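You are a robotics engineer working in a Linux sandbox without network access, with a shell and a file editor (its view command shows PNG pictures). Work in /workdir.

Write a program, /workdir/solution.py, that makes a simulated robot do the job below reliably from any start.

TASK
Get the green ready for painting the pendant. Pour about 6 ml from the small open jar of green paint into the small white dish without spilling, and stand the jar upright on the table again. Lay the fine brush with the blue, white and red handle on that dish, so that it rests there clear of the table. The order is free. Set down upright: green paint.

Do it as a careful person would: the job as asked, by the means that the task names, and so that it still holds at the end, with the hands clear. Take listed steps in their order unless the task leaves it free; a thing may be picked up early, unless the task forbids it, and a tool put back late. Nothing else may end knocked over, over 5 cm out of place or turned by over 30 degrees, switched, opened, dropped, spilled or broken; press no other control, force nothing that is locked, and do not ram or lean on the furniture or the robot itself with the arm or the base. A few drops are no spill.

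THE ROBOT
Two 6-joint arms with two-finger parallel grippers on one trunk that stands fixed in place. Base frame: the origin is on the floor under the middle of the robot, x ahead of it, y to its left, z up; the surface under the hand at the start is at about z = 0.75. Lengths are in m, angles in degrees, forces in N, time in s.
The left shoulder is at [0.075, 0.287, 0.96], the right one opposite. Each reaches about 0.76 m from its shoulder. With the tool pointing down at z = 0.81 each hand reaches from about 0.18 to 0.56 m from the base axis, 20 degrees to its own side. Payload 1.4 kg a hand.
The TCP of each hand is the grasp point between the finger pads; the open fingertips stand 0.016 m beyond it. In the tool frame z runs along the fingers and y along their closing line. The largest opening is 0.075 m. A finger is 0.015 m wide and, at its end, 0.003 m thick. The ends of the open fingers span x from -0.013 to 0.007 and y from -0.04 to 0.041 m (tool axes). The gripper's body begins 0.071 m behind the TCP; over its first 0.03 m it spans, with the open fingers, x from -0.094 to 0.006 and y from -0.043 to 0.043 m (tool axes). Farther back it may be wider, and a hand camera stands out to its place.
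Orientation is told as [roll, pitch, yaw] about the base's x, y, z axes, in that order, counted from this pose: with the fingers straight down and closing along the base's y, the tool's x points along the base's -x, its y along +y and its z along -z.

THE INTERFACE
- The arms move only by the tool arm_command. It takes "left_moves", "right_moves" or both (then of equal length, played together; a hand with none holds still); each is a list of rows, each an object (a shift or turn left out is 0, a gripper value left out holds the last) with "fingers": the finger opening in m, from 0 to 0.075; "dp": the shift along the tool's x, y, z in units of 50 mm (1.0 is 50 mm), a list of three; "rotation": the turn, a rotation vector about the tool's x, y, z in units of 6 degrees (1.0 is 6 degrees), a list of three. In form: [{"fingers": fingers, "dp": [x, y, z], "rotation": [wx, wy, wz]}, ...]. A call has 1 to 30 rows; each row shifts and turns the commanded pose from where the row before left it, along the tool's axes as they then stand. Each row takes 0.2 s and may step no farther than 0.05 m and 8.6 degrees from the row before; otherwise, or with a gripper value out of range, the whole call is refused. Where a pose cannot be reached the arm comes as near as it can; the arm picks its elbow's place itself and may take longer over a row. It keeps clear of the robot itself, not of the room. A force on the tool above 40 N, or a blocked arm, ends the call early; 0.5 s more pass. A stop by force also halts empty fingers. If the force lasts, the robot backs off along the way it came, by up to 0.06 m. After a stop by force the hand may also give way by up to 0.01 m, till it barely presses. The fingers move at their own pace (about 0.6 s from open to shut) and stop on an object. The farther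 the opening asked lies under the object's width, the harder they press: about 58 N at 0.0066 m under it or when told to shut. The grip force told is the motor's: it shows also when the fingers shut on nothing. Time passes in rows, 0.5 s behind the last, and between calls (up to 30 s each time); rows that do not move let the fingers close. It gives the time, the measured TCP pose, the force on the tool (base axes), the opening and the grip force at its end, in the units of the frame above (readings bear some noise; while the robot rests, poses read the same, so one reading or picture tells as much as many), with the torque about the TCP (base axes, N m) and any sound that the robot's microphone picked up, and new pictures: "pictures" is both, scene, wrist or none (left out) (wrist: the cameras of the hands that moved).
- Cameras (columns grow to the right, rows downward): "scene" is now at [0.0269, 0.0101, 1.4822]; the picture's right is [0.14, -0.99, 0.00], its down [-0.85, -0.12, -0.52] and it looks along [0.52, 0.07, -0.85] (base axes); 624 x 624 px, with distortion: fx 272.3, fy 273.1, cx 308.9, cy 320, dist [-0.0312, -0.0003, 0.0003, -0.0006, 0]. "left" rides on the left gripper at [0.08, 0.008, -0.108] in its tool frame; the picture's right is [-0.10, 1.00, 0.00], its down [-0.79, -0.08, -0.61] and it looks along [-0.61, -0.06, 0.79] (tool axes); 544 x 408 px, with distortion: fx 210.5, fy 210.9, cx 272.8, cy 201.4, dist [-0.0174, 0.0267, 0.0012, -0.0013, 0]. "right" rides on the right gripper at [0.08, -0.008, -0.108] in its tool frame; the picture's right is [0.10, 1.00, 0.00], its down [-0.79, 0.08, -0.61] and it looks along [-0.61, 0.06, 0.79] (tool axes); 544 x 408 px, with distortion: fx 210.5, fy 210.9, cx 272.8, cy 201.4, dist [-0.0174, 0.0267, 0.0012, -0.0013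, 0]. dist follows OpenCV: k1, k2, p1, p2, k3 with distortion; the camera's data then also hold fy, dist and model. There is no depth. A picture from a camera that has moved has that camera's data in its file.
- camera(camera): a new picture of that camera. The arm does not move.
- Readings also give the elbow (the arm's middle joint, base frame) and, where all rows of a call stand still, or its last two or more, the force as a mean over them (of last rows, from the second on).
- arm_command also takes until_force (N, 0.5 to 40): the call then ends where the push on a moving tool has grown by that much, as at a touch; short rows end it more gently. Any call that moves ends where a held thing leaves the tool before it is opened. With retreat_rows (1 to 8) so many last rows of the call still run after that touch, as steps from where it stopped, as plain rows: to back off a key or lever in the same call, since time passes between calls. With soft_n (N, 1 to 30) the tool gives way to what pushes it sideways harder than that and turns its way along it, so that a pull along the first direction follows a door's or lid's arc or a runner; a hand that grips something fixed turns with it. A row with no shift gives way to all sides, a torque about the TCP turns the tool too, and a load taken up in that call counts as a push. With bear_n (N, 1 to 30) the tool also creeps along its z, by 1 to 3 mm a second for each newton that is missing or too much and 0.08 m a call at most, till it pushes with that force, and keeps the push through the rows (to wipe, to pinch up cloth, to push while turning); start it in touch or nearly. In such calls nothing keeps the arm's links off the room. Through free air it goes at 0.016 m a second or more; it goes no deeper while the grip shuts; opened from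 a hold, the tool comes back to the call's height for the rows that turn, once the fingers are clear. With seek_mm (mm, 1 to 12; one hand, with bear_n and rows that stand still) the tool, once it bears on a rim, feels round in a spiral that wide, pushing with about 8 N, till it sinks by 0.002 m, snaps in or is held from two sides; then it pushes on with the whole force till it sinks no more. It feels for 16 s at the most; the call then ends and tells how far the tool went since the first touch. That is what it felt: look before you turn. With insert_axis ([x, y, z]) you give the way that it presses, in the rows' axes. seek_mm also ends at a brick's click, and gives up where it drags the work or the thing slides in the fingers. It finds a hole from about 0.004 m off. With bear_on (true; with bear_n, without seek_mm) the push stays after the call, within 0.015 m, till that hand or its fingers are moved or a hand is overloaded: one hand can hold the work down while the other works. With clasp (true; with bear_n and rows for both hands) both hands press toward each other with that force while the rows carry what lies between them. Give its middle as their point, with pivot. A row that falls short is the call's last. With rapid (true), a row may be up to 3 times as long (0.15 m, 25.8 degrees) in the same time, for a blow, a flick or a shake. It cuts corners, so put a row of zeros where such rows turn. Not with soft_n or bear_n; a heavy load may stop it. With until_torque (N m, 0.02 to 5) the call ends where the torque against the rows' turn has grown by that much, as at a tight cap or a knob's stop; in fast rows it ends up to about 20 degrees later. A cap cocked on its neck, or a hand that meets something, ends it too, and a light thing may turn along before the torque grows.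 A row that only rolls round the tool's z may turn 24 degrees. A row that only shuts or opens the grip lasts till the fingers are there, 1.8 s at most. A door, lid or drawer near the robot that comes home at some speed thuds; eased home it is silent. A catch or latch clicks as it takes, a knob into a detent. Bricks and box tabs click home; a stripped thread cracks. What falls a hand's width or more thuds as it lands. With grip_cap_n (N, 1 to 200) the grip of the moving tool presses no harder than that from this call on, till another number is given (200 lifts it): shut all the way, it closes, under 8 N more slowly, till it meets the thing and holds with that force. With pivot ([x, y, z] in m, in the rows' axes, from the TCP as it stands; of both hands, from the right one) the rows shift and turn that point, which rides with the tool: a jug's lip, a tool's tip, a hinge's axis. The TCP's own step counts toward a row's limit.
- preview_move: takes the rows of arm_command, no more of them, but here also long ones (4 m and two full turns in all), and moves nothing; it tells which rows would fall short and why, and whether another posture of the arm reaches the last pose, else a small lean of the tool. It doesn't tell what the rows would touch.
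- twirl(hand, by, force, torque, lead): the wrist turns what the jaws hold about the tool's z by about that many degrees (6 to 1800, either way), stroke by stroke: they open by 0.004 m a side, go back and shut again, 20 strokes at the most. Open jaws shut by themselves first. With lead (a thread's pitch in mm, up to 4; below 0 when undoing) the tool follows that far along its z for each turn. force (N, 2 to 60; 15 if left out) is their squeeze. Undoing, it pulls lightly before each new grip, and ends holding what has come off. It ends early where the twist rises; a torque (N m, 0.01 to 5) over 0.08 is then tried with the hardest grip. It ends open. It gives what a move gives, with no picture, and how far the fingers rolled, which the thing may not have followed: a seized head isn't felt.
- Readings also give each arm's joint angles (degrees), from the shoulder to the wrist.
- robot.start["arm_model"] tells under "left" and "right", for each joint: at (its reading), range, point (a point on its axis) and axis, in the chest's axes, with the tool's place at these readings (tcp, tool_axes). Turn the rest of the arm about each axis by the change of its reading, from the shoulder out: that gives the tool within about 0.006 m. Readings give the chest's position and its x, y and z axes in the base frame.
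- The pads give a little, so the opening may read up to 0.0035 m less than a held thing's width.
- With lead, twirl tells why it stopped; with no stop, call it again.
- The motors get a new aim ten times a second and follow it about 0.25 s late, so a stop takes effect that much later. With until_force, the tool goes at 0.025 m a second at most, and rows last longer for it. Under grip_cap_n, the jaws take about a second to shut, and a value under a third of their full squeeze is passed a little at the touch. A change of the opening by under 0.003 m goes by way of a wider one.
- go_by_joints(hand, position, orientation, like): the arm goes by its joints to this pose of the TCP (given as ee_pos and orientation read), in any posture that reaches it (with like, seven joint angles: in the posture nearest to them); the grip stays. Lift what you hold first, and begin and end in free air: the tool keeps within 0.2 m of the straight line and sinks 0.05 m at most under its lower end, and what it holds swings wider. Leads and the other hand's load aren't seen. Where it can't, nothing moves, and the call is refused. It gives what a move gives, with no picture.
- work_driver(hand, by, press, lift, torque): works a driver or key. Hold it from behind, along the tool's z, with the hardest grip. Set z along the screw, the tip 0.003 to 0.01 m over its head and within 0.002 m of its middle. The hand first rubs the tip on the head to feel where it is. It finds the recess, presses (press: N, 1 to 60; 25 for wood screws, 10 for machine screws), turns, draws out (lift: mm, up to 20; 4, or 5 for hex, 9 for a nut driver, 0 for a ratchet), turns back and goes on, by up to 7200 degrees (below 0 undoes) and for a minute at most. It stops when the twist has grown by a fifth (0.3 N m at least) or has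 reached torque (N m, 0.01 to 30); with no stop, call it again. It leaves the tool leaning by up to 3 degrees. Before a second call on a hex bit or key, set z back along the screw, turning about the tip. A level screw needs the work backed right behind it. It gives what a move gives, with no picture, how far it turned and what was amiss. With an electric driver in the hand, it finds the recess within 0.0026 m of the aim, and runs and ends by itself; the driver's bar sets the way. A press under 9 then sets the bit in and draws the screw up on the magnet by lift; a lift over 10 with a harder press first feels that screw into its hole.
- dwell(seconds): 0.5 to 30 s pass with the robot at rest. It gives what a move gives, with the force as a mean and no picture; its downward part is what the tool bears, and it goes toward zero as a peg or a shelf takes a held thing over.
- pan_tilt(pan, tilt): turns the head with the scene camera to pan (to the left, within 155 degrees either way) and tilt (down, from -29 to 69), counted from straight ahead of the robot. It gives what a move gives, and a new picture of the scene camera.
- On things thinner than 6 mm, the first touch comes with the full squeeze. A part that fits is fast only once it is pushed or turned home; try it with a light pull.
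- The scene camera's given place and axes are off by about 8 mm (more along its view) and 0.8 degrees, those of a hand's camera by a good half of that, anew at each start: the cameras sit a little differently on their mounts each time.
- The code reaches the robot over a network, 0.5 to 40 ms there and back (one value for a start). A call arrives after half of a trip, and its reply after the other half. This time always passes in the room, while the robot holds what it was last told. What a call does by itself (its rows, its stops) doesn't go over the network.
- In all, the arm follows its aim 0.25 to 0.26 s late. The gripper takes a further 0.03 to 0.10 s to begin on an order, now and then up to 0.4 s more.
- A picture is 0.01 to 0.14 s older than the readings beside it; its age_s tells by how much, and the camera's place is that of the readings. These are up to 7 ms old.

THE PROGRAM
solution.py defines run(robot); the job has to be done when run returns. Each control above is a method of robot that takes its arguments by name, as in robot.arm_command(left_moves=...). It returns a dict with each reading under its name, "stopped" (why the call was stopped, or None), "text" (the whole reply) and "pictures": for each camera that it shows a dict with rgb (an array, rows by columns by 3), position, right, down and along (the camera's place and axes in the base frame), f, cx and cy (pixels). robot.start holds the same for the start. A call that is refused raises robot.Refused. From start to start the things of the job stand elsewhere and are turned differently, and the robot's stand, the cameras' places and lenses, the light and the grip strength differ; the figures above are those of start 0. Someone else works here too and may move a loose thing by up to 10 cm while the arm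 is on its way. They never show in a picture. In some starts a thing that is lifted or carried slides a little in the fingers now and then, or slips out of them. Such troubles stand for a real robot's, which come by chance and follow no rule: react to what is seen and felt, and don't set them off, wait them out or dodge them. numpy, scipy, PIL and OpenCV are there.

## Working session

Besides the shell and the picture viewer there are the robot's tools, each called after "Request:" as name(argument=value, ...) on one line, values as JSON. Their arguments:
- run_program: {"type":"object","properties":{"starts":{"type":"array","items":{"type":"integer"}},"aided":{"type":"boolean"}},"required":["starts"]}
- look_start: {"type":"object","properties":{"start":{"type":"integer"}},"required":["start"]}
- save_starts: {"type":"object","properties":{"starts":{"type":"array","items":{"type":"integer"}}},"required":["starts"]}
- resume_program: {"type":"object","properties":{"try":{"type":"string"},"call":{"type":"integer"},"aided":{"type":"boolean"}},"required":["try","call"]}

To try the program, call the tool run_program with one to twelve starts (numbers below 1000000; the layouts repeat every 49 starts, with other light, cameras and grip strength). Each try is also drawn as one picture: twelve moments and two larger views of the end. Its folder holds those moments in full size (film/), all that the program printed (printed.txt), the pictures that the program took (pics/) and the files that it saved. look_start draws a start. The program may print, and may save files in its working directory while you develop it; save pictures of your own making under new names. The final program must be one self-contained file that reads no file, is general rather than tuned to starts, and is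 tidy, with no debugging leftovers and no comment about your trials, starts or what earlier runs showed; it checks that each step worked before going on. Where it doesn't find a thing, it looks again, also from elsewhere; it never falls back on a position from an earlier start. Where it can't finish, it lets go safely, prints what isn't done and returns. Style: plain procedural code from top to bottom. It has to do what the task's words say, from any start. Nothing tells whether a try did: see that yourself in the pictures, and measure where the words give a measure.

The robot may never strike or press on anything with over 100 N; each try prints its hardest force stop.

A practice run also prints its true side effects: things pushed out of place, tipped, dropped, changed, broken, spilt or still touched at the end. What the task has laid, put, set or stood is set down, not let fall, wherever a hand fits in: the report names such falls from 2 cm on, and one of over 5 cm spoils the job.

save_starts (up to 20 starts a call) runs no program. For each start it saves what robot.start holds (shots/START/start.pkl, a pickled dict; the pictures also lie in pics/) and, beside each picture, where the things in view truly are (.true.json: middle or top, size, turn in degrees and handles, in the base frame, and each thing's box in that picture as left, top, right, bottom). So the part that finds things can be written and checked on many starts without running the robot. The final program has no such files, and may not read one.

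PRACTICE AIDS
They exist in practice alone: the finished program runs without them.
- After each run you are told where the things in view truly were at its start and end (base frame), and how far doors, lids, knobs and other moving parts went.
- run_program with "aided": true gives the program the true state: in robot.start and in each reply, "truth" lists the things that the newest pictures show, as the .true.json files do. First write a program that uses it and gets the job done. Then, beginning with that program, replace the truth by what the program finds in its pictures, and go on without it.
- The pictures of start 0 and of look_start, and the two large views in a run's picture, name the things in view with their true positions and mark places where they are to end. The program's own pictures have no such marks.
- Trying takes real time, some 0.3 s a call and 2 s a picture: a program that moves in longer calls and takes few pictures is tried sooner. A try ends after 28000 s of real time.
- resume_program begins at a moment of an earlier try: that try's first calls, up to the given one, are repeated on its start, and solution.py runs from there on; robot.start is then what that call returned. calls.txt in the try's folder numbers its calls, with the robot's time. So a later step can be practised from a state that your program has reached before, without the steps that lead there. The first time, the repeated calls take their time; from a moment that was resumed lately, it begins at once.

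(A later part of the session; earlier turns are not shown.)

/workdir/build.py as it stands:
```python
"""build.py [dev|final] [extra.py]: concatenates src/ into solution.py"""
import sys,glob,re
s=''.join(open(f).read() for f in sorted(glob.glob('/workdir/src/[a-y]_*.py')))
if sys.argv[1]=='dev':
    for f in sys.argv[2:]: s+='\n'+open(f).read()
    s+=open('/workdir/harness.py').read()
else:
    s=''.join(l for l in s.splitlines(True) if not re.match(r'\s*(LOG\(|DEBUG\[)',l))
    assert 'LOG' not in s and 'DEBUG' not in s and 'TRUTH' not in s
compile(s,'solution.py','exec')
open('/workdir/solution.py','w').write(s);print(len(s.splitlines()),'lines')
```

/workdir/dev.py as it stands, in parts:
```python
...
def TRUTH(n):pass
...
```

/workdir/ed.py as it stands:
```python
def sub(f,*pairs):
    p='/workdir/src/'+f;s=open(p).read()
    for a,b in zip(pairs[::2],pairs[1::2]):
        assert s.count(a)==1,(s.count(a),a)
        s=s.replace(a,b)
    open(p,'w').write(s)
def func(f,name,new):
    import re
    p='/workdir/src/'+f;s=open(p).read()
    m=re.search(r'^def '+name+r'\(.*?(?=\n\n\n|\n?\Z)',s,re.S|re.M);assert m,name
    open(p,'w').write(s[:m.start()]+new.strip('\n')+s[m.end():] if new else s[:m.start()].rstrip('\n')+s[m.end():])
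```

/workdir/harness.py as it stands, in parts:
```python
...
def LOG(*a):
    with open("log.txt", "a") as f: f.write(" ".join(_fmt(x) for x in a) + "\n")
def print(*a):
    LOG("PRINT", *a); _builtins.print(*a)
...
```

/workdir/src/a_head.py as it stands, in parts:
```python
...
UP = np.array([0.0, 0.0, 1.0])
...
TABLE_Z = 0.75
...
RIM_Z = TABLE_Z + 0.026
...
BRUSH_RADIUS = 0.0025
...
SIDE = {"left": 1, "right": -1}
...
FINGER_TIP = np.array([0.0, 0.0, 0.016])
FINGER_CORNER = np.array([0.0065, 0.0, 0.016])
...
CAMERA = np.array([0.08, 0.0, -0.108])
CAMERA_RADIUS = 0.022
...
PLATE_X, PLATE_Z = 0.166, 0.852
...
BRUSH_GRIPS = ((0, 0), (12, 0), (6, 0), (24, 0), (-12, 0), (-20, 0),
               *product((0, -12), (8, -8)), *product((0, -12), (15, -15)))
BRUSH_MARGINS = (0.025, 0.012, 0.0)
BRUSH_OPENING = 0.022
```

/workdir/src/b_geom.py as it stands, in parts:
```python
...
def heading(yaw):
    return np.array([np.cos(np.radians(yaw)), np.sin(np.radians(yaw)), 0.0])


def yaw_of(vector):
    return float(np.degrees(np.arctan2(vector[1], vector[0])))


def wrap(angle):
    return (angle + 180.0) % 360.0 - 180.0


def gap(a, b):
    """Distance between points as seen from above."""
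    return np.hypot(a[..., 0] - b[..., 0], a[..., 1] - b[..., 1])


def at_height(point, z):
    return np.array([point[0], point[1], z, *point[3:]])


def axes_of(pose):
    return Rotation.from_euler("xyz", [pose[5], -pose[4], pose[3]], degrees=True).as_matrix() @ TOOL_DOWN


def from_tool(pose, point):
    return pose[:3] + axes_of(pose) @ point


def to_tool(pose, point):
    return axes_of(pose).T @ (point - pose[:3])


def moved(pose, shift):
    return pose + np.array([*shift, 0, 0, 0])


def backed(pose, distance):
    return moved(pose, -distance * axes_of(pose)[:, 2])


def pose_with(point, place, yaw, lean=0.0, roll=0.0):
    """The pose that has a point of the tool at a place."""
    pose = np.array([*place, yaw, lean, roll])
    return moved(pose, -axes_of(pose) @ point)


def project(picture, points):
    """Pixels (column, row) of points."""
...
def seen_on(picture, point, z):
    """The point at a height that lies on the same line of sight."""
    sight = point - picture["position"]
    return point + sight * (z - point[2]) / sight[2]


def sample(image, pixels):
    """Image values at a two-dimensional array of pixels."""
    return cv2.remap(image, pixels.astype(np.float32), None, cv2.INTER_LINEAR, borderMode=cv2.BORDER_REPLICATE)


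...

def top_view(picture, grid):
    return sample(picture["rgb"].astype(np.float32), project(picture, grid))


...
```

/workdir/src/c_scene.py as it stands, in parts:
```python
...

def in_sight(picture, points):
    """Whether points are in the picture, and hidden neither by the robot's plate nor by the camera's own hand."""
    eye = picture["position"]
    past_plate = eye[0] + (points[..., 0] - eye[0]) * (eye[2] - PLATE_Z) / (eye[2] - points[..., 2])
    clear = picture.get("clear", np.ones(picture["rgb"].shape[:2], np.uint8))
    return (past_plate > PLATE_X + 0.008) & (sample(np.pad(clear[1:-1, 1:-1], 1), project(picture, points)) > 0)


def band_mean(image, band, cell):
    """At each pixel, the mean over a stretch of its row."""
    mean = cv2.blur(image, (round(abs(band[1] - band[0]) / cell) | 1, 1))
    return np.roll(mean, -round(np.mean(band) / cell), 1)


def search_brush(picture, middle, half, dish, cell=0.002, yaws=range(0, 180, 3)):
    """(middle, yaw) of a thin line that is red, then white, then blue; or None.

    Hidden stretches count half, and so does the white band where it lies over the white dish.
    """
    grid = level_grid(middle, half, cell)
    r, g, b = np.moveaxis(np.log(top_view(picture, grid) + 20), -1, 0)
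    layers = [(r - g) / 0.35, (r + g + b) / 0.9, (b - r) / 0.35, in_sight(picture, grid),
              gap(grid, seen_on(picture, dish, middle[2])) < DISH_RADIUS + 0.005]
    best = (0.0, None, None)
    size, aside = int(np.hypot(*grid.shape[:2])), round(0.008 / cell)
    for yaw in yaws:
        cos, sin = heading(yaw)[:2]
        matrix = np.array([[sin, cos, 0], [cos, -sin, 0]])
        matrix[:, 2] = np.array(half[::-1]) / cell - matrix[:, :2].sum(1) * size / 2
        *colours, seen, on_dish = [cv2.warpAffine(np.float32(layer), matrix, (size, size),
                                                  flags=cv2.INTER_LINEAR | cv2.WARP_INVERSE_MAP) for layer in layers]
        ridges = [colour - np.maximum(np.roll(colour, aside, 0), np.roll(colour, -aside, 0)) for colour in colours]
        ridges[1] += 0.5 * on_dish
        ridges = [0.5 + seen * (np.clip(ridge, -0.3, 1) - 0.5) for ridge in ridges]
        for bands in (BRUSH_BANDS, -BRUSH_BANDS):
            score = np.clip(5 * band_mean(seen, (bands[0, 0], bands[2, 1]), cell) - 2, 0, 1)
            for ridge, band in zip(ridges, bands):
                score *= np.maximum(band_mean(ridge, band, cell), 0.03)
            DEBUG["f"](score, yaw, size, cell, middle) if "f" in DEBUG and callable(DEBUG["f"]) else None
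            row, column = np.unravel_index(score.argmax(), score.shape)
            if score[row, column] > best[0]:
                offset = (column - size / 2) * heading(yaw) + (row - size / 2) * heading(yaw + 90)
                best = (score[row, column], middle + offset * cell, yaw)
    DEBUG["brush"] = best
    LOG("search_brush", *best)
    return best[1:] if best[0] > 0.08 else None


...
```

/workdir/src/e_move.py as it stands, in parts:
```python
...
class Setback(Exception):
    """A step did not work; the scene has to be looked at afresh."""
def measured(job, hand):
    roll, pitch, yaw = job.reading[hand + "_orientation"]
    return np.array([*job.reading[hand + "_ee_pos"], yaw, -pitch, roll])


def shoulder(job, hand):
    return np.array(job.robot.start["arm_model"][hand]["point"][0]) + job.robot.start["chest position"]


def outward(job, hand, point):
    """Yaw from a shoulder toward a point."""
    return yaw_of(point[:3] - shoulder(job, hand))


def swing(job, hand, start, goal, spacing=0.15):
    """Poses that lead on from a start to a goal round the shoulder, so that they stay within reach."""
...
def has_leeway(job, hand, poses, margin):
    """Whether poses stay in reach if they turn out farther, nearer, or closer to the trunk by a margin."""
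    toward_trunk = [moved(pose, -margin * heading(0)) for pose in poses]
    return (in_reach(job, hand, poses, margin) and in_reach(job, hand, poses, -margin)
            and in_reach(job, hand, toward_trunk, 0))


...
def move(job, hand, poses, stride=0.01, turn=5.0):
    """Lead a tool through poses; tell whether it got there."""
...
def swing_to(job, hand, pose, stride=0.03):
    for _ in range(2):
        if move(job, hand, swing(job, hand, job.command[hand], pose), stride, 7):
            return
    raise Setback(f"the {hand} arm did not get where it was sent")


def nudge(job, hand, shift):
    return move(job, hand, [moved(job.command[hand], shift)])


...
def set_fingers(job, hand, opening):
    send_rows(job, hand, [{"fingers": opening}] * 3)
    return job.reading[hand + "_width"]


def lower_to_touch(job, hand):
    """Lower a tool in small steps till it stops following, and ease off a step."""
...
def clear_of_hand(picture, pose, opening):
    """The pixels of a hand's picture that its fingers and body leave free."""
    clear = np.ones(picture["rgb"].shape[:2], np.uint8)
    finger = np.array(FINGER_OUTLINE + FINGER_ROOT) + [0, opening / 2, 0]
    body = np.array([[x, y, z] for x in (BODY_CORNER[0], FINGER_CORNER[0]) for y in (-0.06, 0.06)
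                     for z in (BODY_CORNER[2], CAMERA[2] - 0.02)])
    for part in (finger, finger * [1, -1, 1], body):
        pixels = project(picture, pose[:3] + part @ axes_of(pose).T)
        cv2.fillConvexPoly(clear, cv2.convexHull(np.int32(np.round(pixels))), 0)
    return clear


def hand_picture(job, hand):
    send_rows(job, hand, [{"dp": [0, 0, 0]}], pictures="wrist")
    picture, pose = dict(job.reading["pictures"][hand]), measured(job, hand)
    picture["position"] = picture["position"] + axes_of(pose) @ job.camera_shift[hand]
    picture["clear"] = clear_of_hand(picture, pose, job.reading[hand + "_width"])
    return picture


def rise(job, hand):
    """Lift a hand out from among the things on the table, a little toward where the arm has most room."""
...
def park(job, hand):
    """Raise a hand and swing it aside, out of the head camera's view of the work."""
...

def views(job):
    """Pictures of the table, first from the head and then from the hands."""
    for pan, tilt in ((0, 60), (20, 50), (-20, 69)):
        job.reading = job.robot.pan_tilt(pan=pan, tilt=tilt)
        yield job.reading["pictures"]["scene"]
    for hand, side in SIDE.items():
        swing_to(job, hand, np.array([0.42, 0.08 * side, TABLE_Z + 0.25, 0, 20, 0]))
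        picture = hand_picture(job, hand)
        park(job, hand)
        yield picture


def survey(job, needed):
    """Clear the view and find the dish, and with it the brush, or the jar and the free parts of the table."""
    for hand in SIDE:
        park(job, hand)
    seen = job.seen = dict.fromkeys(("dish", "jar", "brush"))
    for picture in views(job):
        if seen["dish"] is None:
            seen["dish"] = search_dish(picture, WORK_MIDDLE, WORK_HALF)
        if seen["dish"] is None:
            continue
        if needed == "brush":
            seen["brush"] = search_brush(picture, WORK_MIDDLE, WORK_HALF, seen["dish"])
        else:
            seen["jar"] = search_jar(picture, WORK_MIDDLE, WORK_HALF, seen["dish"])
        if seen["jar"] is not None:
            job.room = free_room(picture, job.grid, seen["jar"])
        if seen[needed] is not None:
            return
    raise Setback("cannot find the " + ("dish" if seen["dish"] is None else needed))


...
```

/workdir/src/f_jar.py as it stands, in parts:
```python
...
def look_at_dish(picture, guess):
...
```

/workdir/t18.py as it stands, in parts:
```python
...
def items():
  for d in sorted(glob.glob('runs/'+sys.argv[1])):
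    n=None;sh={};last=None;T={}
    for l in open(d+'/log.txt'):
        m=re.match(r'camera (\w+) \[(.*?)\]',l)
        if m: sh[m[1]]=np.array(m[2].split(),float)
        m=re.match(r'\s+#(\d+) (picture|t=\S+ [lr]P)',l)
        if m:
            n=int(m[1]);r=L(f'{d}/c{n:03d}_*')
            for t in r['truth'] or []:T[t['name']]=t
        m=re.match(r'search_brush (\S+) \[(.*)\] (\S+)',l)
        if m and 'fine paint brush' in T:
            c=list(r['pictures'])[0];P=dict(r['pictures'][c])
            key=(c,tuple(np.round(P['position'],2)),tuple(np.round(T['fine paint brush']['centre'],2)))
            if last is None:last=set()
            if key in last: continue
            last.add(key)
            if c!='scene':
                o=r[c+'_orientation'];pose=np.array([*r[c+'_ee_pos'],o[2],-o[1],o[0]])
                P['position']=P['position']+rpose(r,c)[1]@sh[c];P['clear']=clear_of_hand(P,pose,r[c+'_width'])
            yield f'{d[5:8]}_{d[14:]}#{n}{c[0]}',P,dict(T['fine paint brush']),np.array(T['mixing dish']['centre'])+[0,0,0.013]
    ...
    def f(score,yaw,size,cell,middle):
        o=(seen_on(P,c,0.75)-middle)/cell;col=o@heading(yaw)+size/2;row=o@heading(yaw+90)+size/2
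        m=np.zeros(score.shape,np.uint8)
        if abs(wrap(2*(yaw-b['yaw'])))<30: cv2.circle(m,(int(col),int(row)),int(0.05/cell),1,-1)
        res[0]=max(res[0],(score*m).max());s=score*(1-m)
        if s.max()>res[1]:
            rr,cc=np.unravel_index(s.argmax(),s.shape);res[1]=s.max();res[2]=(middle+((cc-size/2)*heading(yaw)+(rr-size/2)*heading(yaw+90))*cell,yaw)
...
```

```bash
cd /workdir && cat > e1.py <<'EOF'
from ed import *
func('c_scene.py','in_sight','''def hidden(picture, points):
    """Whether the robot's plate hides points, or in a close view its hand or the picture's edge."""
    eye = picture["position"]
    past_plate = eye[0] + (points[..., 0] - eye[0]) * (eye[2] - PLATE_Z) / (eye[2] - points[..., 2])
    clear = sample(picture["clear"], project(picture, points)) if "clear" in picture else 1
    return (past_plate < PLATE_X + 0.008) | (clear == 0)
''')
sub('c_scene.py','in_sight(picture, grid)','hidden(picture, grid)','''        *colours, seen, on_dish = [cv2.warpAffine(np.float32(layer), matrix, (size, size),
                                                  flags=cv2.INTER_LINEAR | cv2.WARP_INVERSE_MAP) for layer in layers]
''','''        *colours, unseen, on_dish = [cv2.warpAffine(np.float32(layer), matrix, (size, size),
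                                                    flags=cv2.INTER_LINEAR | cv2.WARP_INVERSE_MAP) for layer in layers]
''','0.5 + seen * (np.clip(ridge, -0.3, 1) - 0.5)','np.where(unseen > 0.5, 0.5, np.clip(ridge, -0.3, 1))','np.clip(5 * band_mean(seen, (bands[0, 0], bands[2, 1]), cell) - 2, 0, 1)','np.clip(3 - 5 * band_mean(unseen, (bands[0, 0], bands[2, 1]), cell), 0, 1)')
sub('e_move.py','''    """The pixels of a hand's picture that its fingers and body leave free."""
    clear = np.ones(picture["rgb"].shape[:2], np.uint8)
''','''    """The inner pixels of a hand's picture that its fingers and body leave free."""
    clear = np.pad(np.ones(picture["rgb"][1:-1, 1:-1].shape[:2], np.uint8), 1)
''')
EOF
python e1.py; cat >> t18.py <<'EOF'
        print(' close:',*['%s %.2f/%.2f(%.2f,%.2f)'%(x[0],x[1][0],x[1][1],*x[1][2][0][:2]) for x in S if x[1][1]>max(0.07,0.6*x[1][0])])
EOF
sed -i "s/;P\['clear'\]=clear_of_hand(P,pose,r\[c+'_width'\])/\n                if pose[2]<0.95:P['clear']=clear_of_hand(P,pose,r[c+'_width'])/" t18.py; time python t18.py '02[258]_*'
```

```text
149
s table 30
 low true: 022_29#5s 0.17 025_16#95s 0.17 028_19#162s 0.21 025_28#109s 0.29 028_12#90s 0.29 022_28#5s 0.30 022_24#5s 0.32 022_9#5s 0.34 025_31#123s 0.34 028_23#275s 0.34 025_27#133s 0.35 028_23#276s 0.36
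 high false: 022_9#5s 0.096(0.22,-0.14) 028_38#107s 0.093(0.20,-0.04) 022_17#5s 0.085(0.24,-0.03) 022_7#5s 0.068(0.24,-0.13) 025_30#82s 0.065(0.23,-0.04) 022_8#501s 0.046(0.23,-0.20) 028_19#96s 0.039(0.21,-0.16) 025_21#249s 0.036(0.20,-0.07)
 close:
s on dish 17
 low true: 022_9#170s 0.06 022_7#151s 0.12 022_29#157s 0.13 025_16#147s 0.16 025_31#179s 0.16 022_28#256s 0.20 022_8#544s 0.24 025_28#170s 0.27 022_24#136s 0.28 022_6#142s 0.28 028_23#334s 0.29 022_17#139s 0.32
 high false: 028_37#170s 0.267(0.21,0.13) 022_17#139s 0.220(0.21,0.13) 025_28#170s 0.119(0.20,0.13) 025_27#179s 0.109(0.23,0.04) 022_28#256s 0.104(0.21,0.18) 025_8#246s 0.103(0.26,0.17) 022_24#136s 0.099(0.20,0.15) 025_21#311s 0.093(0.44,0.22)
 close: 022_17#139s 0.32/0.22(0.21,0.13)
h table 85
 low true: 028_14#129r 0.00 028_14#132r 0.00 028_14#141r 0.00 028_19#244r 0.00 028_19#247r 0.00 028_19#261r 0.00 028_38#152r 0.00 028_14#103r 0.00 028_14#100l 0.00 028_38#143r 0.07 025_21#272r 0.21 028_19#156r 0.22
 high false: 022_6#103l 0.519(0.28,-0.17) 022_6#100l 0.494(0.28,-0.17) 022_6#115l 0.434(0.28,-0.17) 025_37#134l 0.415(0.21,-0.23) 025_37#166l 0.402(0.21,-0.23) 025_37#125l 0.337(0.21,-0.23) 025_37#223l 0.331(0.21,-0.23) 025_8#221r 0.317(0.30,-0.21)
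 close: 022_24#113r 0.28/0.21(0.24,-0.06) 022_6#100l 0.77/0.49(0.28,-0.17) 022_6#103l 0.77/0.52(0.28,-0.17) 022_6#115l 0.65/0.43(0.28,-0.17) 025_30#102r 0.25/0.18(0.23,-0.03) 028_14#100l 0.00/0.13(0.16,0.12) 028_14#129r 0.00/0.19(0.73,-0.41) 028_14#132r 0.00/0.24(0.56,-0.41) 028_14#141r 0.00/0.19(0.56,-0.41) 028_19#244r 0.00/0.14(0.57,-0.39) 028_19#247r 0.00/0.20(0.56,-0.35) 028_19#261r 0.00/0.18(0.56,-0.36) 028_38#143r 0.07/0.08(0.87,0.49) 028_38#152r 0.00/0.08(0.87,0.49)
h on dish 17
 low true: 025_16#142r 0.35 025_30#122r 0.39 022_6#136l 0.41 022_24#131r 0.42 022_8#539r 0.43 025_31#173r 0.44 022_9#165r 0.45 025_8#241r 0.45 025_28#165r 0.45 025_21#305r 0.47 022_7#146r 0.50 028_23#329r 0.53
 high false: 022_29#152r 0.499(0.55,0.32) 025_27#174r 0.489(0.27,0.18) 022_24#131r 0.434(0.46,0.32) 025_28#165r 0.413(0.19,0.15) 025_30#122r 0.357(0.44,0.02) 028_23#329r 0.353(0.30,0.13) 025_21#305r 0.338(0.33,0.32) 028_37#165r 0.313(0.20,0.12)
 close: 022_24#131r 0.42/0.43(0.46,0.32) 022_29#152r 0.56/0.50(0.55,0.32) 025_16#142r 0.35/0.24(0.29,-0.01) 025_21#305r 0.47/0.34(0.33,0.32) 025_27#174r 0.71/0.49(0.27,0.18) 025_28#165r 0.45/0.41(0.19,0.15) 025_30#122r 0.39/0.36(0.44,0.02) 028_23#329r 0.53/0.35(0.30,0.13)
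real	1m25.946s
user	2m42.531s
sys	0m1.159s
```

```bash
cd /workdir && cat > e1.py <<'EOF'
from ed import *
sub('b_geom.py','''def sample(image, pixels):''','''def sample(image, pixels, border=cv2.BORDER_REPLICATE):''','''None, cv2.INTER_LINEAR, borderMode=cv2.BORDER_REPLICATE)''','''None, cv2.INTER_LINEAR, borderMode=border)''',
'''def top_view(picture, grid):
    return sample(picture["rgb"].astype(np.float32), project(picture, grid))''','''def top_view(picture, grid, border=cv2.BORDER_REPLICATE):
    return sample(picture["rgb"].astype(np.float32), project(picture, grid), border)''')
sub('c_scene.py','''    r, g, b = np.moveaxis(np.log(top_view(picture, grid) + 20), -1, 0)
    layers = [(r - g) / 0.35, (r + g + b) / 0.9, (b - r) / 0.35,''','''    r, g, b = view = np.moveaxis(np.log(top_view(picture, grid, cv2.BORDER_CONSTANT) + 20), -1, 0)
    layers = [(r - g) / 0.35, (2 * view.min(0) - view.max(0)) / 0.3, (b - r) / 0.35,''','best[0] > 0.08','best[0] > 0.1')
EOF
python e1.py; time python t18.py '02[258]_*'
```

```text
149
s table 30
 low true: 022_29#5s 0.17 025_16#95s 0.17 028_19#162s 0.20 025_28#109s 0.29 028_12#90s 0.29 022_28#5s 0.30 022_24#5s 0.32 022_9#5s 0.34 025_31#123s 0.34 028_23#275s 0.34 025_27#133s 0.35 028_23#276s 0.36
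 high false: 022_17#5s 0.113(0.23,-0.03) 028_38#107s 0.110(0.21,-0.04) 022_9#5s 0.054(0.21,-0.14) 025_30#82s 0.050(0.19,-0.00) 022_7#5s 0.049(0.24,-0.13) 025_16#95s 0.038(0.86,-0.23) 025_21#249s 0.037(0.86,-0.26) 022_8#501s 0.031(0.23,-0.20)
 close:
s on dish 17
 low true: 022_9#170s 0.07 022_7#151s 0.12 022_29#157s 0.13 025_31#179s 0.15 025_16#147s 0.16 022_28#256s 0.20 025_28#170s 0.27 022_8#544s 0.27 022_24#136s 0.28 028_23#334s 0.30 022_6#142s 0.31 025_8#246s 0.32
 high false: 028_37#170s 0.239(0.21,0.13) 022_17#139s 0.205(0.21,0.13) 022_28#256s 0.109(0.21,0.18) 022_24#136s 0.098(0.19,0.15) 025_28#170s 0.097(0.20,0.13) 022_8#544s 0.091(0.22,0.19) 025_21#311s 0.073(0.44,0.22) 025_27#179s 0.072(0.20,-0.01)
 close: 022_17#139s 0.32/0.21(0.21,0.13)
h table 85
 low true: 028_14#129r 0.00 028_14#132r 0.00 028_14#141r 0.00 028_19#244r 0.00 028_19#247r 0.00 028_19#261r 0.00 028_38#152r 0.00 028_14#100l 0.00 028_14#103r 0.00 028_38#143r 0.08 028_19#156r 0.22 025_21#272r 0.26
 high false: 022_6#103l 0.505(0.28,-0.17) 022_6#100l 0.467(0.28,-0.17) 022_6#115l 0.411(0.27,-0.17) 025_37#134l 0.364(0.21,-0.23) 025_37#166l 0.341(0.21,-0.23) 022_17#100r 0.304(0.80,-0.04) 025_37#125l 0.278(0.21,-0.23) 025_37#223l 0.273(0.21,-0.23)
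 close: 022_6#100l 0.77/0.47(0.28,-0.17) 022_6#103l 0.77/0.50(0.28,-0.17) 028_14#129r 0.00/0.21(0.74,-0.41) 028_14#132r 0.00/0.23(0.56,-0.41) 028_14#141r 0.00/0.18(0.56,-0.41) 028_19#156r 0.22/0.13(0.22,-0.06) 028_19#244r 0.00/0.18(0.57,-0.39) 028_19#247r 0.00/0.22(0.73,-0.49) 028_19#261r 0.00/0.25(0.72,-0.49) 028_38#143r 0.08/0.08(0.87,0.49) 028_38#152r 0.00/0.08(0.87,0.49)
h on dish 17
 low true: 025_16#142r 0.37 025_21#305r 0.41 025_30#122r 0.41 022_24#131r 0.42 022_9#165r 0.46 022_6#136l 0.46 025_8#241r 0.49 022_7#146r 0.50 022_8#539r 0.53 028_23#329r 0.53 022_17#134r 0.54 022_29#152r 0.59
 high false: 025_28#165r 0.603(0.19,0.15) 022_24#131r 0.399(0.46,0.32) 025_27#174r 0.356(0.27,0.18) 025_31#173r 0.251(0.38,0.15) 022_17#134r 0.225(0.20,0.12) 025_16#142r 0.212(0.29,-0.02) 022_7#146r 0.192(0.49,0.13) 025_8#241r 0.167(0.25,0.18)
 close: 022_24#131r 0.42/0.40(0.46,0.32) 025_28#165r 0.64/0.60(0.19,0.15)
real	1m13.487s
user	2m22.605s
sys	0m0.740s
```

```bash
cd /workdir && cat > src/g_brush.py <<'EOF'


# ---------------------------------------------------------------- the brush

def brush_pose(place, yaw, lean, tip):
    """The pose with the fingertips at a place, leaning along a level brush and tipped about it."""
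    roll, pitch, yaw = Rotation.from_euler("yxz", [-lean, tip, yaw], degrees=True).as_euler("xyz", degrees=True)
    return pose_with(FINGER_TIP, place, yaw, -pitch, roll)


def over_brush(pose):
    """From a pose at the brush, one above it for a first look."""
    return moved(pose, np.interp(pose[0] - PLATE_X, [0.07, 0.11], [0.12, 0.07]) * UP)


def over_dish(pose):
    """From a pose at the dish, the one above it from which the camera sees the whole rim."""
    return moved(pose, 0.04 * UP + 0.02 * heading(pose[3]))


def clears_plate(pose, margin):
    """Whether the hand's camera keeps off the robot's plate."""
    camera = from_tool(pose, CAMERA)
    return np.hypot(max(camera[0] - margin - PLATE_X, 0), max(camera[2] - PLATE_Z, 0)) > CAMERA_RADIUS + 0.012


def laying_pose(job, hand, lean, start, dish, margin):
    """A pose in reach that has the brush, taken at a lean, level across the dish; or None."""
    twist_now = wrap(start[3] - outward(job, hand, start))
    choices = [(twist, 0) for twist in range(-90, 91, 30)]
    choices += [(twist, tip) for twist in (-80, 80) for tip in range(10, 51, 10)]
    for twist, tip in sorted(choices, key=lambda choice: abs(choice[0] - twist_now) + 8 * choice[1]):
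        pose = brush_pose(dish, outward(job, hand, dish) + twist, lean, -np.sign(twist) * tip)
        path = [*swing(job, hand, start, over_dish(pose)), moved(pose, -0.01 * UP)]
        if clears_plate(pose, margin) and has_leeway(job, hand, path, margin):
            LOG("lay", hand, twist, tip, margin)
            return pose
    return None


def choose_brush_grip(job, hands, margins, middle, along):
    """A hand, and its yaw, lean and tip, with which the brush can be taken from above and laid on the dish."""
    for hand in hands:
        set_fingers(job, hand, BRUSH_OPENING)
    for margin, (lean, tip) in product(margins, BRUSH_GRIPS):
        choices = []
        for hand in hands:
            out = outward(job, hand, middle)
            grip = (out + wrap(2 * (along - out)) / 2, lean, tip)
            pose = brush_pose(middle, *grip)
            if (hand, lean, tip) in job.missed or not clears_plate(brush_pose(at_height(middle, TABLE_Z), *grip), margin):
                continue
            if has_leeway(job, hand, [over_brush(pose), moved(pose, -0.01 * UP)], margin):
                laying = laying_pose(job, hand, lean, over_brush(pose), job.seen["dish"], margin)
                if laying is not None:
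                    choices.append((abs(laying[5]) + gap(middle, shoulder(job, hand)), hand, grip))
        if choices:
            LOG("brush grip", margin, min(choices))
            return min(choices)[1:]
    job.missed.clear()
    raise Setback("no arm reaches both the brush and the dish")


def look_at_brush(job, hand, middle, yaw):
    """Middle of the brush, and that yaw along it which is nearest to the given one."""
    yaws = yaw + np.arange(-12, 12.1, 1.0)
    found = search_brush(hand_picture(job, hand), middle, (0.13, 0.13), job.seen["dish"], 0.001, yaws)
    LOG("truth", TRUTH("fine paint brush"))
    if found is None:
        raise Setback("the brush is not where it was expected")
    return found


def face_brush(job):
    """Bring a hand over the brush and find it with that hand's camera; tell the hand, the middle and the grip."""
    middle, along = job.seen["brush"]
    hand, (yaw, lean, tip) = choose_brush_grip(job, list(SIDE), BRUSH_MARGINS, middle, along)
    swing_to(job, hand, over_brush(brush_pose(middle, yaw, lean, tip)))
    set_fingers(job, hand, 0.05)
    middle, yaw = look_at_brush(job, hand, middle, yaw)
    set_fingers(job, hand, BRUSH_OPENING)
    pose = brush_pose(middle, yaw, lean, tip)
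    if tip or not has_leeway(job, hand, [over_brush(pose), pose], CLOSE_MARGINS[0]):
        hand, (yaw, lean, tip) = choose_brush_grip(job, [hand], CLOSE_MARGINS, middle, yaw)
        swing_to(job, hand, over_brush(brush_pose(middle, yaw, lean, tip)))
    return hand, middle, (yaw, lean, tip)


def take_brush(job):
    """Come down over the middle of the brush, feel for the table, grip and lift."""
    hand, middle, (yaw, lean, tip) = face_brush(job)
    move(job, hand, [brush_pose(middle + 0.025 * UP, yaw, lean, tip)])
    for height in (0.018, 0.012, 0.012):
        middle, yaw = look_at_brush(job, hand, middle, yaw)
        if abs(to_tool(measured(job, hand), middle)[1]) < 0.003 and height < 0.015:
            break
        goal = brush_pose(middle + height * UP, yaw, lean, tip)
        move(job, hand, [moved(goal, (job.command[hand] - measured(job, hand))[:3])])
    lower_to_touch(job, hand)
    pose = measured(job, hand)
    table = min(from_tool(pose, FINGER_CORNER * [side, 1, 1])[2] for side in (1, -1))
    middle, yaw = look_at_brush(job, hand, at_height(middle, table + BRUSH_RADIUS), yaw)
    LOG("brush in tool", to_tool(pose, middle), yaw - pose[3])
    width = set_fingers(job, hand, 0.0)
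    if not 0.0015 < width < 0.009:
        job.missed.add((hand, lean, tip))
        raise Setback("the fingers did not close on the brush")
    job.held = SimpleNamespace(name="brush", hand=hand, width=width, taken=pose, lean=lean,
                               middle=to_tool(pose, middle) * [1, 0, 1])
    rise(job, hand)


def lay_brush(job):
    """Carry the held brush over the dish, lower it on to the rim and let go."""
    held, hand, dish = job.held, job.held.hand, job.seen["dish"]
    for _ in range(3):
        poses = (laying_pose(job, hand, held.lean, job.command[hand], dish, margin) for margin in BRUSH_MARGINS)
        pose = next((pose for pose in poses if pose is not None), None)
        if pose is None:
            raise Setback(f"the {hand} arm does not reach the dish")
        swing_to(job, hand, over_dish(pose), 0.02)
        dish, expected = look_at_dish(hand_picture(job, hand), dish), dish
        if gap(dish, expected) < 0.03:
            break
    move(job, hand, [pose_with(held.middle, dish + 0.02 * UP, *pose[3:])])
    dish = job.seen["dish"] = look_at_dish(hand_picture(job, hand), dish)
    LOG("truth", TRUTH("fine paint brush"))
    nudge(job, hand, dish + 0.01 * UP - from_tool(measured(job, hand), held.middle))
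    lower_to_touch(job, hand)
    LOG("brush over rim", from_tool(measured(job, hand), held.middle) - dish)
    set_fingers(job, hand, 0.012)
    set_fingers(job, hand, 0.025)
    job.held = None
    move(job, hand, [backed(job.command[hand], 0.06)], 0.006)
    set_fingers(job, hand, 0.07)
    middle, _ = look_at_brush(job, hand, dish + BRUSH_RADIUS * UP, yaw_of(axes_of(pose)[:, 1]) + 90)
    LOG("LAID", middle - dish)
    if gap(middle, dish) > 0.033:
        raise Setback("the brush does not rest across the dish")


def do_brush(job):
    """Lay the brush on the dish, unless it is seen to rest there."""
    picture = survey(job, "brush")
    if gap(seen_on(picture, job.seen["brush"][0], RIM_Z), job.seen["dish"]) > 0.036:
        take_brush(job)
        lay_brush(job)
EOF
cat > e1.py <<'EOF'
from ed import *
sub('a_head.py','''BRUSH_MARGINS = (0.025, 0.012, 0.0)
''','''BRUSH_MARGINS = (0.025, 0.012, 0.0)  # reach to spare round a place seen from the head
CLOSE_MARGINS = (0.007, 0.0)  # and round a place seen from the hand
''')
sub('g_brush.py','''    for height in (0.018, 0.012, 0.012):
        middle, yaw = look_at_brush(job, hand, middle, yaw)
        if abs(to_tool(measured(job, hand), middle)[1]) < 0.003 and height < 0.015:
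            break
        goal = brush_pose(middle + height * UP, yaw, lean, tip)
''','''    for attempt in range(3):
        middle, yaw = look_at_brush(job, hand, middle, yaw)
        if attempt and abs((middle - from_tool(measured(job, hand), FINGER_TIP)) @ heading(yaw + 90)) < 0.0025:
            break
        goal = brush_pose(middle + 0.016 * UP, yaw, lean, tip)
''','''            if (hand, lean, tip) in job.missed or not clears_plate(brush_pose(at_height(middle, TABLE_Z), *grip), margin):''','''            if (hand, lean, tip) in job.missed or not clears_plate(pose, margin):''')
func('e_move.py','views','''def views(job):
    """Pictures of the table, first from the head and then from the hands."""
    for pan, tilt in ((0, 60), (20, 50), (-20, 69)):
        job.reading = job.robot.pan_tilt(pan=pan, tilt=tilt)
        yield job.reading["pictures"]["scene"]
    for (x, y, height, lean), hand in product(((0.32, 0.14, 0.2, -15), (0.42, 0.08, 0.25, 20)), reversed(SIDE)):
        set_fingers(job, hand, 0.075)
        swing_to(job, hand, np.array([x, y * SIDE[hand], TABLE_Z + height, 0, lean, 0]))
        picture = hand_picture(job, hand)
        del picture["clear"]  # in so wide a search, nothing behind the hand counts as possibly there
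        park(job, hand)
        yield picture
''')
sub('e_move.py','''        if seen[needed] is not None:
            return
''','''        if seen[needed] is not None:
            return picture
''')
EOF
python e1.py && python build.py dev
```

```text
1160 lines
```

Request:
run_program(starts=[12,14,19,23,24,32,38], aided=true)

```text
start 12: the program ran to its end; ended at 159 s after 182 calls; force stops 0; side effects: none; picture: runs/030_start12/film.png
truly, at the start (base frame, m): green paint jar middle [0.523, 0.023, 0.768], turned -44.0 degrees; mixing dish middle [0.32, 0.11, 0.763], turned 110.0 degrees; work table top [0.665, 0.0, 0.75], turned -90.0 degrees; fine paint brush middle [0.207, -0.196, 0.753], turned 58.0 degrees; half-painted pendant middle [0.45, -0.001, 0.751], turned -90.0 degrees; green paint jar lid middle [0.502, -0.097, 0.755], turned -90.0 degrees; flat paint brush middle [0.405, 0.335, 0.754], turned -98.0 degrees; blue paint jar lid middle [0.525, -0.275, 0.785], turned -80.0 degrees; wooden liner brush middle [0.415, -0.345, 0.753], turned 103.0 degrees; blue paint jar middle [0.525, -0.275, 0.768], turned -80.0 degrees; resin brush middle [0.438, 0.335, 0.753], turned -94.0 degrees; red and white earring middle [0.597, -0.174, 0.751], turned 122.0 degrees; cotton bud middle [0.485, -0.36, 0.752], turned 70.0 degrees
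truly, at the end (base frame, m): green paint jar middle [0.459, 0.073, 0.768], turned -111.0 degrees; mixing dish middle [0.32, 0.11, 0.763], turned 110.0 degrees; work table top [0.665, 0.0, 0.75], turned -90.0 degrees; fine paint brush middle [0.321, 0.109, 0.778], turned -30.0 degrees; yellow pendant middle [0.48, 0.56, 0.805], turned -90.0 degrees; sponge middle [0.43, -0.5, 0.766]; banding wheel middle [0.48, 0.56, 0.798], turned to -0.0 degrees (shut 0.0, open 360.0); flat paint brush middle [0.405, 0.335, 0.754], turned -98.0 degrees; wooden liner brush middle [0.415, -0.345, 0.753], turned 103.0 degrees; resin brush middle [0.438, 0.335, 0.753], turned -94.0 degrees; banding wheel base middle [0.48, 0.56, 0.768], turned -90.0 degrees; cotton bud middle [0.485, -0.36, 0.752], turned 70.0 degrees; pencil middle [0.38, 0.62, 0.754], turned -86.0 degrees; cotton bud middle [0.508, -0.385, 0.752], turned 81.0 degrees; necklace middle [0.522, -0.462, 0.752], turned -90.0 degrees; blue paint jar lid middle [0.525, -0.275, 0.785], turned -80.0 degrees
truly, parts that move: banding wheel turns from 0 (shut) to 360 (open) degrees: -0 at the start, -0 to -0 on the way, -0 at the end

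start 14: the program ran to its end; ended at 272 s after 685 calls; force stops 0; side effects: none; picture: runs/030_start14/film.png
truly, at the start (base frame, m): green paint jar middle [0.418, -0.074, 0.768], turned 168.0 degrees; mixing dish middle [0.362, 0.174, 0.763], turned -21.0 degrees; work table top [0.715, 0.0, 0.75], turned -90.0 degrees; fine paint brush middle [0.213, -0.142, 0.753], turned -53.0 degrees; half-painted pendant middle [0.5, -0.001, 0.751], turned -90.0 degrees; green paint jar lid middle [0.552, -0.097, 0.755], turned -90.0 degrees; flat paint brush middle [0.455, 0.335, 0.754], turned -98.0 degrees; blue paint jar lid middle [0.575, -0.275, 0.785], turned -80.0 degrees; wooden liner brush middle [0.465, -0.345, 0.753], turned 103.0 degrees; resin brush middle [0.488, 0.335, 0.753], turned -94.0 degrees; blue paint jar middle [0.575, -0.275, 0.768], turned -80.0 degrees; cotton bud middle [0.535, -0.36, 0.752], turned 70.0 degrees; red and white earring middle [0.647, -0.174, 0.751], turned 122.0 degrees; cotton bud middle [0.558, -0.385, 0.752], turned 81.0 degrees
truly, at the end (base frame, m): green paint jar middle [0.469, 0.078, 0.768], turned -135.0 degrees; mixing dish middle [0.362, 0.174, 0.763], turned -21.0 degrees; work table top [0.715, 0.0, 0.75], turned -90.0 degrees; fine paint brush middle [0.213, -0.142, 0.753], turned -53.0 degrees; sponge middle [0.48, -0.5, 0.766]; wooden liner brush middle [0.465, -0.345, 0.753], turned 103.0 degrees; flat paint brush middle [0.455, 0.335, 0.754], turned -98.0 degrees; yellow pendant middle [0.53, 0.56, 0.805], turned -90.0 degrees; banding wheel middle [0.53, 0.56, 0.798], turned to -0.0 degrees (shut 0.0, open 360.0); resin brush middle [0.488, 0.335, 0.753], turned -94.0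 degrees; cotton bud middle [0.535, -0.36, 0.752], turned 70.0 degrees; pencil middle [0.43, 0.62, 0.754], turned -86.0 degrees; cotton bud middle [0.558, -0.385, 0.752], turned 81.0 degrees; banding wheel base middle [0.53, 0.56, 0.768], turned -90.0 degrees; necklace middle [0.572, -0.462, 0.752], turned -90.0 degrees; blue paint jar lid middle [0.575, -0.275, 0.785], turned -80.0 degrees
truly, parts that move: banding wheel turns from 0 (shut) to 360 (open) degrees: -0 at the start, -0 to -0 on the way, -0 at the end; hair dryer switch slides from 0 (shut) to 24 (open) mm: -0 at the start, -0 to -0 on the way, -0 at the end
Setback: no arm reaches both the brush and the dish
Setback: no arm reaches both the brush and the dish
Setback: no arm reaches both the brush and the dish
Setback: no arm reaches both the brush and the dish
Setback: no arm reaches both the brush and the dish
Setback: no arm reaches both the brush and the dish
Setback: no arm reaches both the brush and the dish
Not done: laying the brush on the dish

start 19: the program ran to its end; ended at 165 s after 188 calls; force stops 0; side effects: none; picture: runs/030_start19/film.png
truly, at the start (base frame, m): green paint jar middle [0.65, 0.075, 0.768], turned -17.0 degrees; mixing dish middle [0.308, 0.102, 0.763], turned 117.0 degrees; work table top [0.715, 0.05, 0.75], turned -90.0 degrees; fine paint brush middle [0.204, -0.109, 0.753], turned 78.0 degrees; flat paint brush middle [0.455, 0.385, 0.754], turned -98.0 degrees; resin brush middle [0.488, 0.385, 0.753], turned -94.0 degrees; half-painted pendant middle [0.5, 0.049, 0.751], turned -90.0 degrees; green paint jar lid middle [0.552, -0.047, 0.755], turned -90.0 degrees; wooden liner brush middle [0.465, -0.295, 0.753],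 turned 103.0 degrees; blue paint jar lid middle [0.575, -0.225, 0.785], turned -80.0 degrees; blue paint jar middle [0.575, -0.225, 0.768], turned -80.0 degrees; cotton bud middle [0.535, -0.31, 0.752], turned 70.0 degrees; yellow paint jar lid middle [0.705, 0.178, 0.785], turned -68.0 degrees; orange paint jar lid middle [0.714, 0.253, 0.785], turned -124.0 degrees; yellow paint jar middle [0.705, 0.178, 0.768], turned -68.0 degrees; red and white earring middle [0.647, -0.124, 0.751], turned 122.0 degrees
truly, at the end (base frame, m): green paint jar middle [0.43, 0.038, 0.768], turned -71.0 degrees; mixing dish middle [0.308, 0.102, 0.763], turned 116.0 degrees; work table top [0.715, 0.05, 0.75], turned -90.0 degrees; fine paint brush middle [0.31, 0.108, 0.778], turned 150.0 degrees; sponge middle [0.48, -0.45, 0.766]; flat paint brush middle [0.455, 0.385, 0.754], turned -98.0 degrees; resin brush middle [0.488, 0.385, 0.753], turned -94.0 degrees; wooden liner brush middle [0.465, -0.295, 0.753], turned 103.0 degrees; yellow pendant middle [0.53, 0.61, 0.805], turned -90.0 degrees; banding wheel middle [0.53, 0.61, 0.798], turned to -0.0 degrees (shut 0.0, open 360.0); necklace middle [0.572, -0.412, 0.752], turned -90.0 degrees; cotton bud middle [0.535, -0.31, 0.752], turned 70.0 degrees; cotton bud middle [0.558, -0.335, 0.752], turned 81.0 degrees; pencil middle [0.43, 0.67, 0.754], turned -86.0 degrees; banding wheel base middle [0.53, 0.61, 0.768], turned -90.0 degrees; blue paint jar lid middle [0.575, -0.225, 0.785], turned -80.0 degrees
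truly, parts that move: banding wheel turns from 0 (shut) to 360 (open) degrees: -0 at the start, -0 to -0 on the way, -0 at the end

start 23: the program ran to its end; ended at 179 s after 190 calls; force stops 0; side effects: none; picture: runs/030_start23/film.png
truly, at the start (base frame, m): green paint jar middle [0.44, -0.143, 0.768], turned 100.0 degrees; mixing dish middle [0.35, 0.08, 0.763], turned 129.0 degrees; work table top [0.715, 0.0, 0.75], turned -90.0 degrees; fine paint brush middle [0.219, -0.102, 0.753], turned -98.0 degrees; sponge middle [0.48, -0.5, 0.766]; wooden liner brush middle [0.465, -0.345, 0.753], turned 103.0 degrees; half-painted pendant middle [0.5, -0.001, 0.751], turned -90.0 degrees; cotton bud middle [0.535, -0.36, 0.752], turned 70.0 degrees; flat paint brush middle [0.455, 0.335, 0.754], turned -98.0 degrees; cotton bud middle [0.558, -0.385, 0.752], turned 81.0 degrees; necklace middle [0.572, -0.462, 0.752], turned -90.0 degrees; resin brush middle [0.488, 0.335, 0.753], turned -94.0 degrees; blue paint jar lid middle [0.575, -0.275, 0.785], turned -80.0 degrees; green paint jar lid middle [0.552, -0.097, 0.755], turned -90.0 degrees; blue paint jar middle [0.575, -0.275, 0.768], turned -80.0 degrees
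truly, at the end (base frame, m): green paint jar middle [0.429, -0.038, 0.768], turned 145.0 degrees; mixing dish middle [0.35, 0.08, 0.763], turned 128.0 degrees; work table top [0.715, 0.0, 0.75], turned -90.0 degrees; fine paint brush middle [0.358, 0.078, 0.778], turned -35.0 degrees; flat paint brush middle [0.455, 0.335, 0.754], turned -98.0 degrees; sponge middle [0.48, -0.5, 0.766]; yellow pendant middle [0.53, 0.56, 0.805], turned -90.0 degrees; resin brush middle [0.488, 0.335, 0.753], turned -94.0 degrees; banding wheel middle [0.53, 0.56, 0.798], turned to -0.0 degrees (shut 0.0, open 360.0); wooden liner brush middle [0.465, -0.345, 0.753], turned 103.0 degrees; pencil middle [0.43, 0.62, 0.754], turned -86.0 degrees; banding wheel base middle [0.53, 0.56, 0.768], turned -90.0 degrees; cotton bud middle [0.535, -0.36, 0.752], turned 70.0 degrees; cotton bud middle [0.558, -0.385, 0.752], turned 81.0 degrees; necklace middle [0.572, -0.462, 0.752], turned -90.0 degrees; blue paint jar lid middle [0.575, -0.275, 0.785], turned -80.0 degrees
truly, parts that move: banding wheel turns from 0 (shut) to 360 (open) degrees: -0 at the start, -0 to -0 on the way, -0 at the end
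Setback: the brush is not where it was expected

start 24: the program ran to its end; ended at 166 s after 188 calls; force stops 0; side effects: none; picture: runs/030_start24/film.png
truly, at the start (base frame, m): green paint jar middle [0.42, -0.121, 0.768], turned -162.0 degrees; mixing dish middle [0.251, 0.118, 0.763], turned -76.0 degrees; work table top [0.665, 0.0, 0.75], turned -90.0 degrees; fine paint brush middle [0.217, -0.104, 0.753], turned -141.0 degrees; sponge middle [0.43, -0.5, 0.766]; wooden liner brush middle [0.415, -0.345, 0.753], turned 103.0 degrees; half-painted pendant middle [0.45, -0.001, 0.751], turned -90.0 degrees; cotton bud middle [0.485, -0.36, 0.752], turned 70.0 degrees; flat paint brush middle [0.405, 0.335, 0.754], turned -98.0 degrees; cotton bud middle [0.508, -0.385, 0.752], turned 81.0 degrees; resin brush middle [0.438, 0.335, 0.753], turned -94.0 degrees; necklace middle [0.522, -0.462, 0.752], turned -90.0 degrees; blue paint jar lid middle [0.525, -0.275, 0.785], turned -80.0 degrees; blue paint jar middle [0.525, -0.275, 0.768], turned -80.0 degrees; green paint jar lid middle [0.502, -0.097, 0.755], turned -90.0 degrees; water glass middle [0.6, -0.365, 0.787], turned -90.0 degrees
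truly, at the end (base frame, m): green paint jar middle [0.378, 0.026, 0.768], turned 168.0 degrees; mixing dish middle [0.251, 0.118, 0.763], turned -76.0 degrees; work table top [0.665, 0.0, 0.75], turned -90.0 degrees; fine paint brush middle [0.252, 0.123, 0.778], turned 154.0 degrees; sponge middle [0.43, -0.5, 0.766]; wooden liner brush middle [0.415, -0.345, 0.753], turned 103.0 degrees; yellow pendant middle [0.48, 0.56, 0.805], turned -90.0 degrees; banding wheel middle [0.48, 0.56, 0.798], turned to -0.0 degrees (shut 0.0, open 360.0); flat paint brush middle [0.405, 0.335, 0.754], turned -98.0 degrees; cotton bud middle [0.485, -0.36, 0.752], turned 70.0 degrees; resin brush middle [0.438, 0.335, 0.753], turned -94.0 degrees; cotton bud middle [0.508, -0.385, 0.752], turned 81.0 degrees; necklace middle [0.522, -0.462, 0.752], turned -90.0 degrees; banding wheel base middle [0.48, 0.56, 0.768], turned -90.0 degrees; pencil middle [0.38, 0.62, 0.754], turned -86.0 degrees; blue paint jar lid middle [0.525, -0.275, 0.785], turned -80.0 degrees
truly, parts that move: banding wheel turns from 0 (shut) to 360 (open) degrees: -0 at the start, -0 to -0 on the way, -0 at the end

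start 32: the program ran to its end; ended at 163 s after 157 calls; force stops 0; side effects: none; picture: runs/030_start32/film.png
truly, at the start (base frame, m): green paint jar middle [0.573, 0.018, 0.768], turned -119.0 degrees; mixing dish middle [0.406, -0.029, 0.763], turned 83.0 degrees; work table top [0.715, -0.05, 0.75], turned -90.0 degrees; fine paint brush middle [0.242, -0.04, 0.753], turned -175.0 degrees; flat paint brush middle [0.455, 0.285, 0.754], turned -98.0 degrees; half-painted pendant middle [0.5, -0.051, 0.751], turned -90.0 degrees; resin brush middle [0.488, 0.285, 0.753], turned -94.0 degrees; green paint jar lid middle [0.552, -0.147, 0.755], turned -90.0 degrees; wooden liner brush middle [0.465, -0.395, 0.753], turned 103.0 degrees; blue paint jar lid middle [0.575, -0.325, 0.785], turned -80.0 degrees; blue paint jar middle [0.575, -0.325, 0.768], turned -80.0 degrees; cotton bud middle [0.535, -0.41, 0.752], turned 70.0 degrees; red and white earring middle [0.647, -0.224, 0.751], turned 122.0 degrees; yellow paint jar lid middle [0.705, 0.078, 0.785], turned -68.0 degrees
truly, at the end (base frame, m): green paint jar middle [0.539, 0.028, 0.768], turned -116.0 degrees; mixing dish middle [0.405, -0.029, 0.763], turned 82.0 degrees; work table top [0.715, -0.05, 0.75], turned -90.0 degrees; fine paint brush middle [0.401, -0.024, 0.778], turned 160.0 degrees; yellow pendant middle [0.53, 0.51, 0.805], turned -90.0 degrees; banding wheel middle [0.53, 0.51, 0.798], turned to -0.0 degrees (shut 0.0, open 360.0); pencil middle [0.43, 0.57, 0.754], turned -86.0 degrees; wooden liner brush middle [0.465, -0.395, 0.753], turned 103.0 degrees; flat paint brush middle [0.455, 0.285, 0.754], turned -98.0 degrees; sponge middle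 [0.48, -0.55, 0.766]; banding wheel base middle [0.53, 0.51, 0.768], turned -90.0 degrees; resin brush middle [0.488, 0.285, 0.753], turned -94.0 degrees; cotton bud middle [0.535, -0.41, 0.752], turned 70.0 degrees; cotton bud middle [0.558, -0.435, 0.752], turned 81.0 degrees; blue paint jar lid middle [0.575, -0.325, 0.785], turned -80.0 degrees; necklace middle [0.572, -0.512, 0.752], turned -90.0 degrees
truly, parts that move: banding wheel turns from 0 (shut) to 360 (open) degrees: -0 at the start, -0 to -0 on the way, -0 at the end

start 38: the program ran to its end; ended at 166 s after 200 calls; force stops 0; side effects: none; picture: runs/030_start38/film.png
truly, at the start (base frame, m): green paint jar middle [0.593, -0.175, 0.768], turned -44.0 degrees; mixing dish middle [0.326, 0.074, 0.763], turned 138.0 degrees; work table top [0.665, -0.05, 0.75], turned -90.0 degrees; fine paint brush middle [0.218, -0.12, 0.753], turned 102.0 degrees; wooden liner brush middle [0.415, -0.395, 0.753], turned 103.0 degrees; sponge middle [0.43, -0.55, 0.766]; flat paint brush middle [0.405, 0.285, 0.754], turned -98.0 degrees; resin brush middle [0.438, 0.285, 0.753], turned -94.0 degrees; cotton bud middle [0.485, -0.41, 0.752], turned 70.0 degrees; half-painted pendant middle [0.45, -0.051, 0.751], turned -90.0 degrees; cotton bud middle [0.508, -0.435, 0.752], turned 81.0 degrees; necklace middle [0.522, -0.512, 0.752], turned -90.0 degrees; blue paint jar lid middle [0.525, -0.325, 0.785], turned -80.0 degrees; blue paint jar middle [0.525, -0.325, 0.768], turned -80.0 degrees; water glass middle [0.6, -0.415, 0.787], turned -90.0 degrees; yellow paint jar lid middle [0.655, 0.078, 0.785], turned -68.0 degrees
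truly, at the end (base frame, m): green paint jar middle [0.377, -0.052, 0.768], turned -18.0 degrees; mixing dish middle [0.326, 0.074, 0.763], turned 138.0 degrees; work table top [0.665, -0.05, 0.75], turned -90.0 degrees; fine paint brush middle [0.329, 0.077, 0.778], turned 114.0 degrees; yellow pendant middle [0.48, 0.51, 0.805], turned -90.0 degrees; banding wheel middle [0.48, 0.51, 0.798], turned to -0.0 degrees (shut 0.0, open 360.0); wooden liner brush middle [0.415, -0.395, 0.753], turned 103.0 degrees; sponge middle [0.43, -0.55, 0.766]; pencil middle [0.38, 0.57, 0.754], turned -86.0 degrees; cotton bud middle [0.485, -0.41, 0.752], turned 70.0 degrees; banding wheel base middle [0.48, 0.51, 0.768], turned -90.0 degrees; cotton bud middle [0.508, -0.435, 0.752], turned 81.0 degrees; blue paint jar lid middle [0.525, -0.325, 0.785], turned -80.0 degrees; flat paint brush middle [0.405, 0.285, 0.754], turned -98.0 degrees; necklace middle [0.522, -0.512, 0.752], turned -90.0 degrees; resin brush middle [0.438, 0.285, 0.753], turned -94.0 degrees
truly, parts that move: banding wheel turns from 0 (shut) to 360 (open) degrees: -0 at the start, -0 to -0 on the way, -0 at the end
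```

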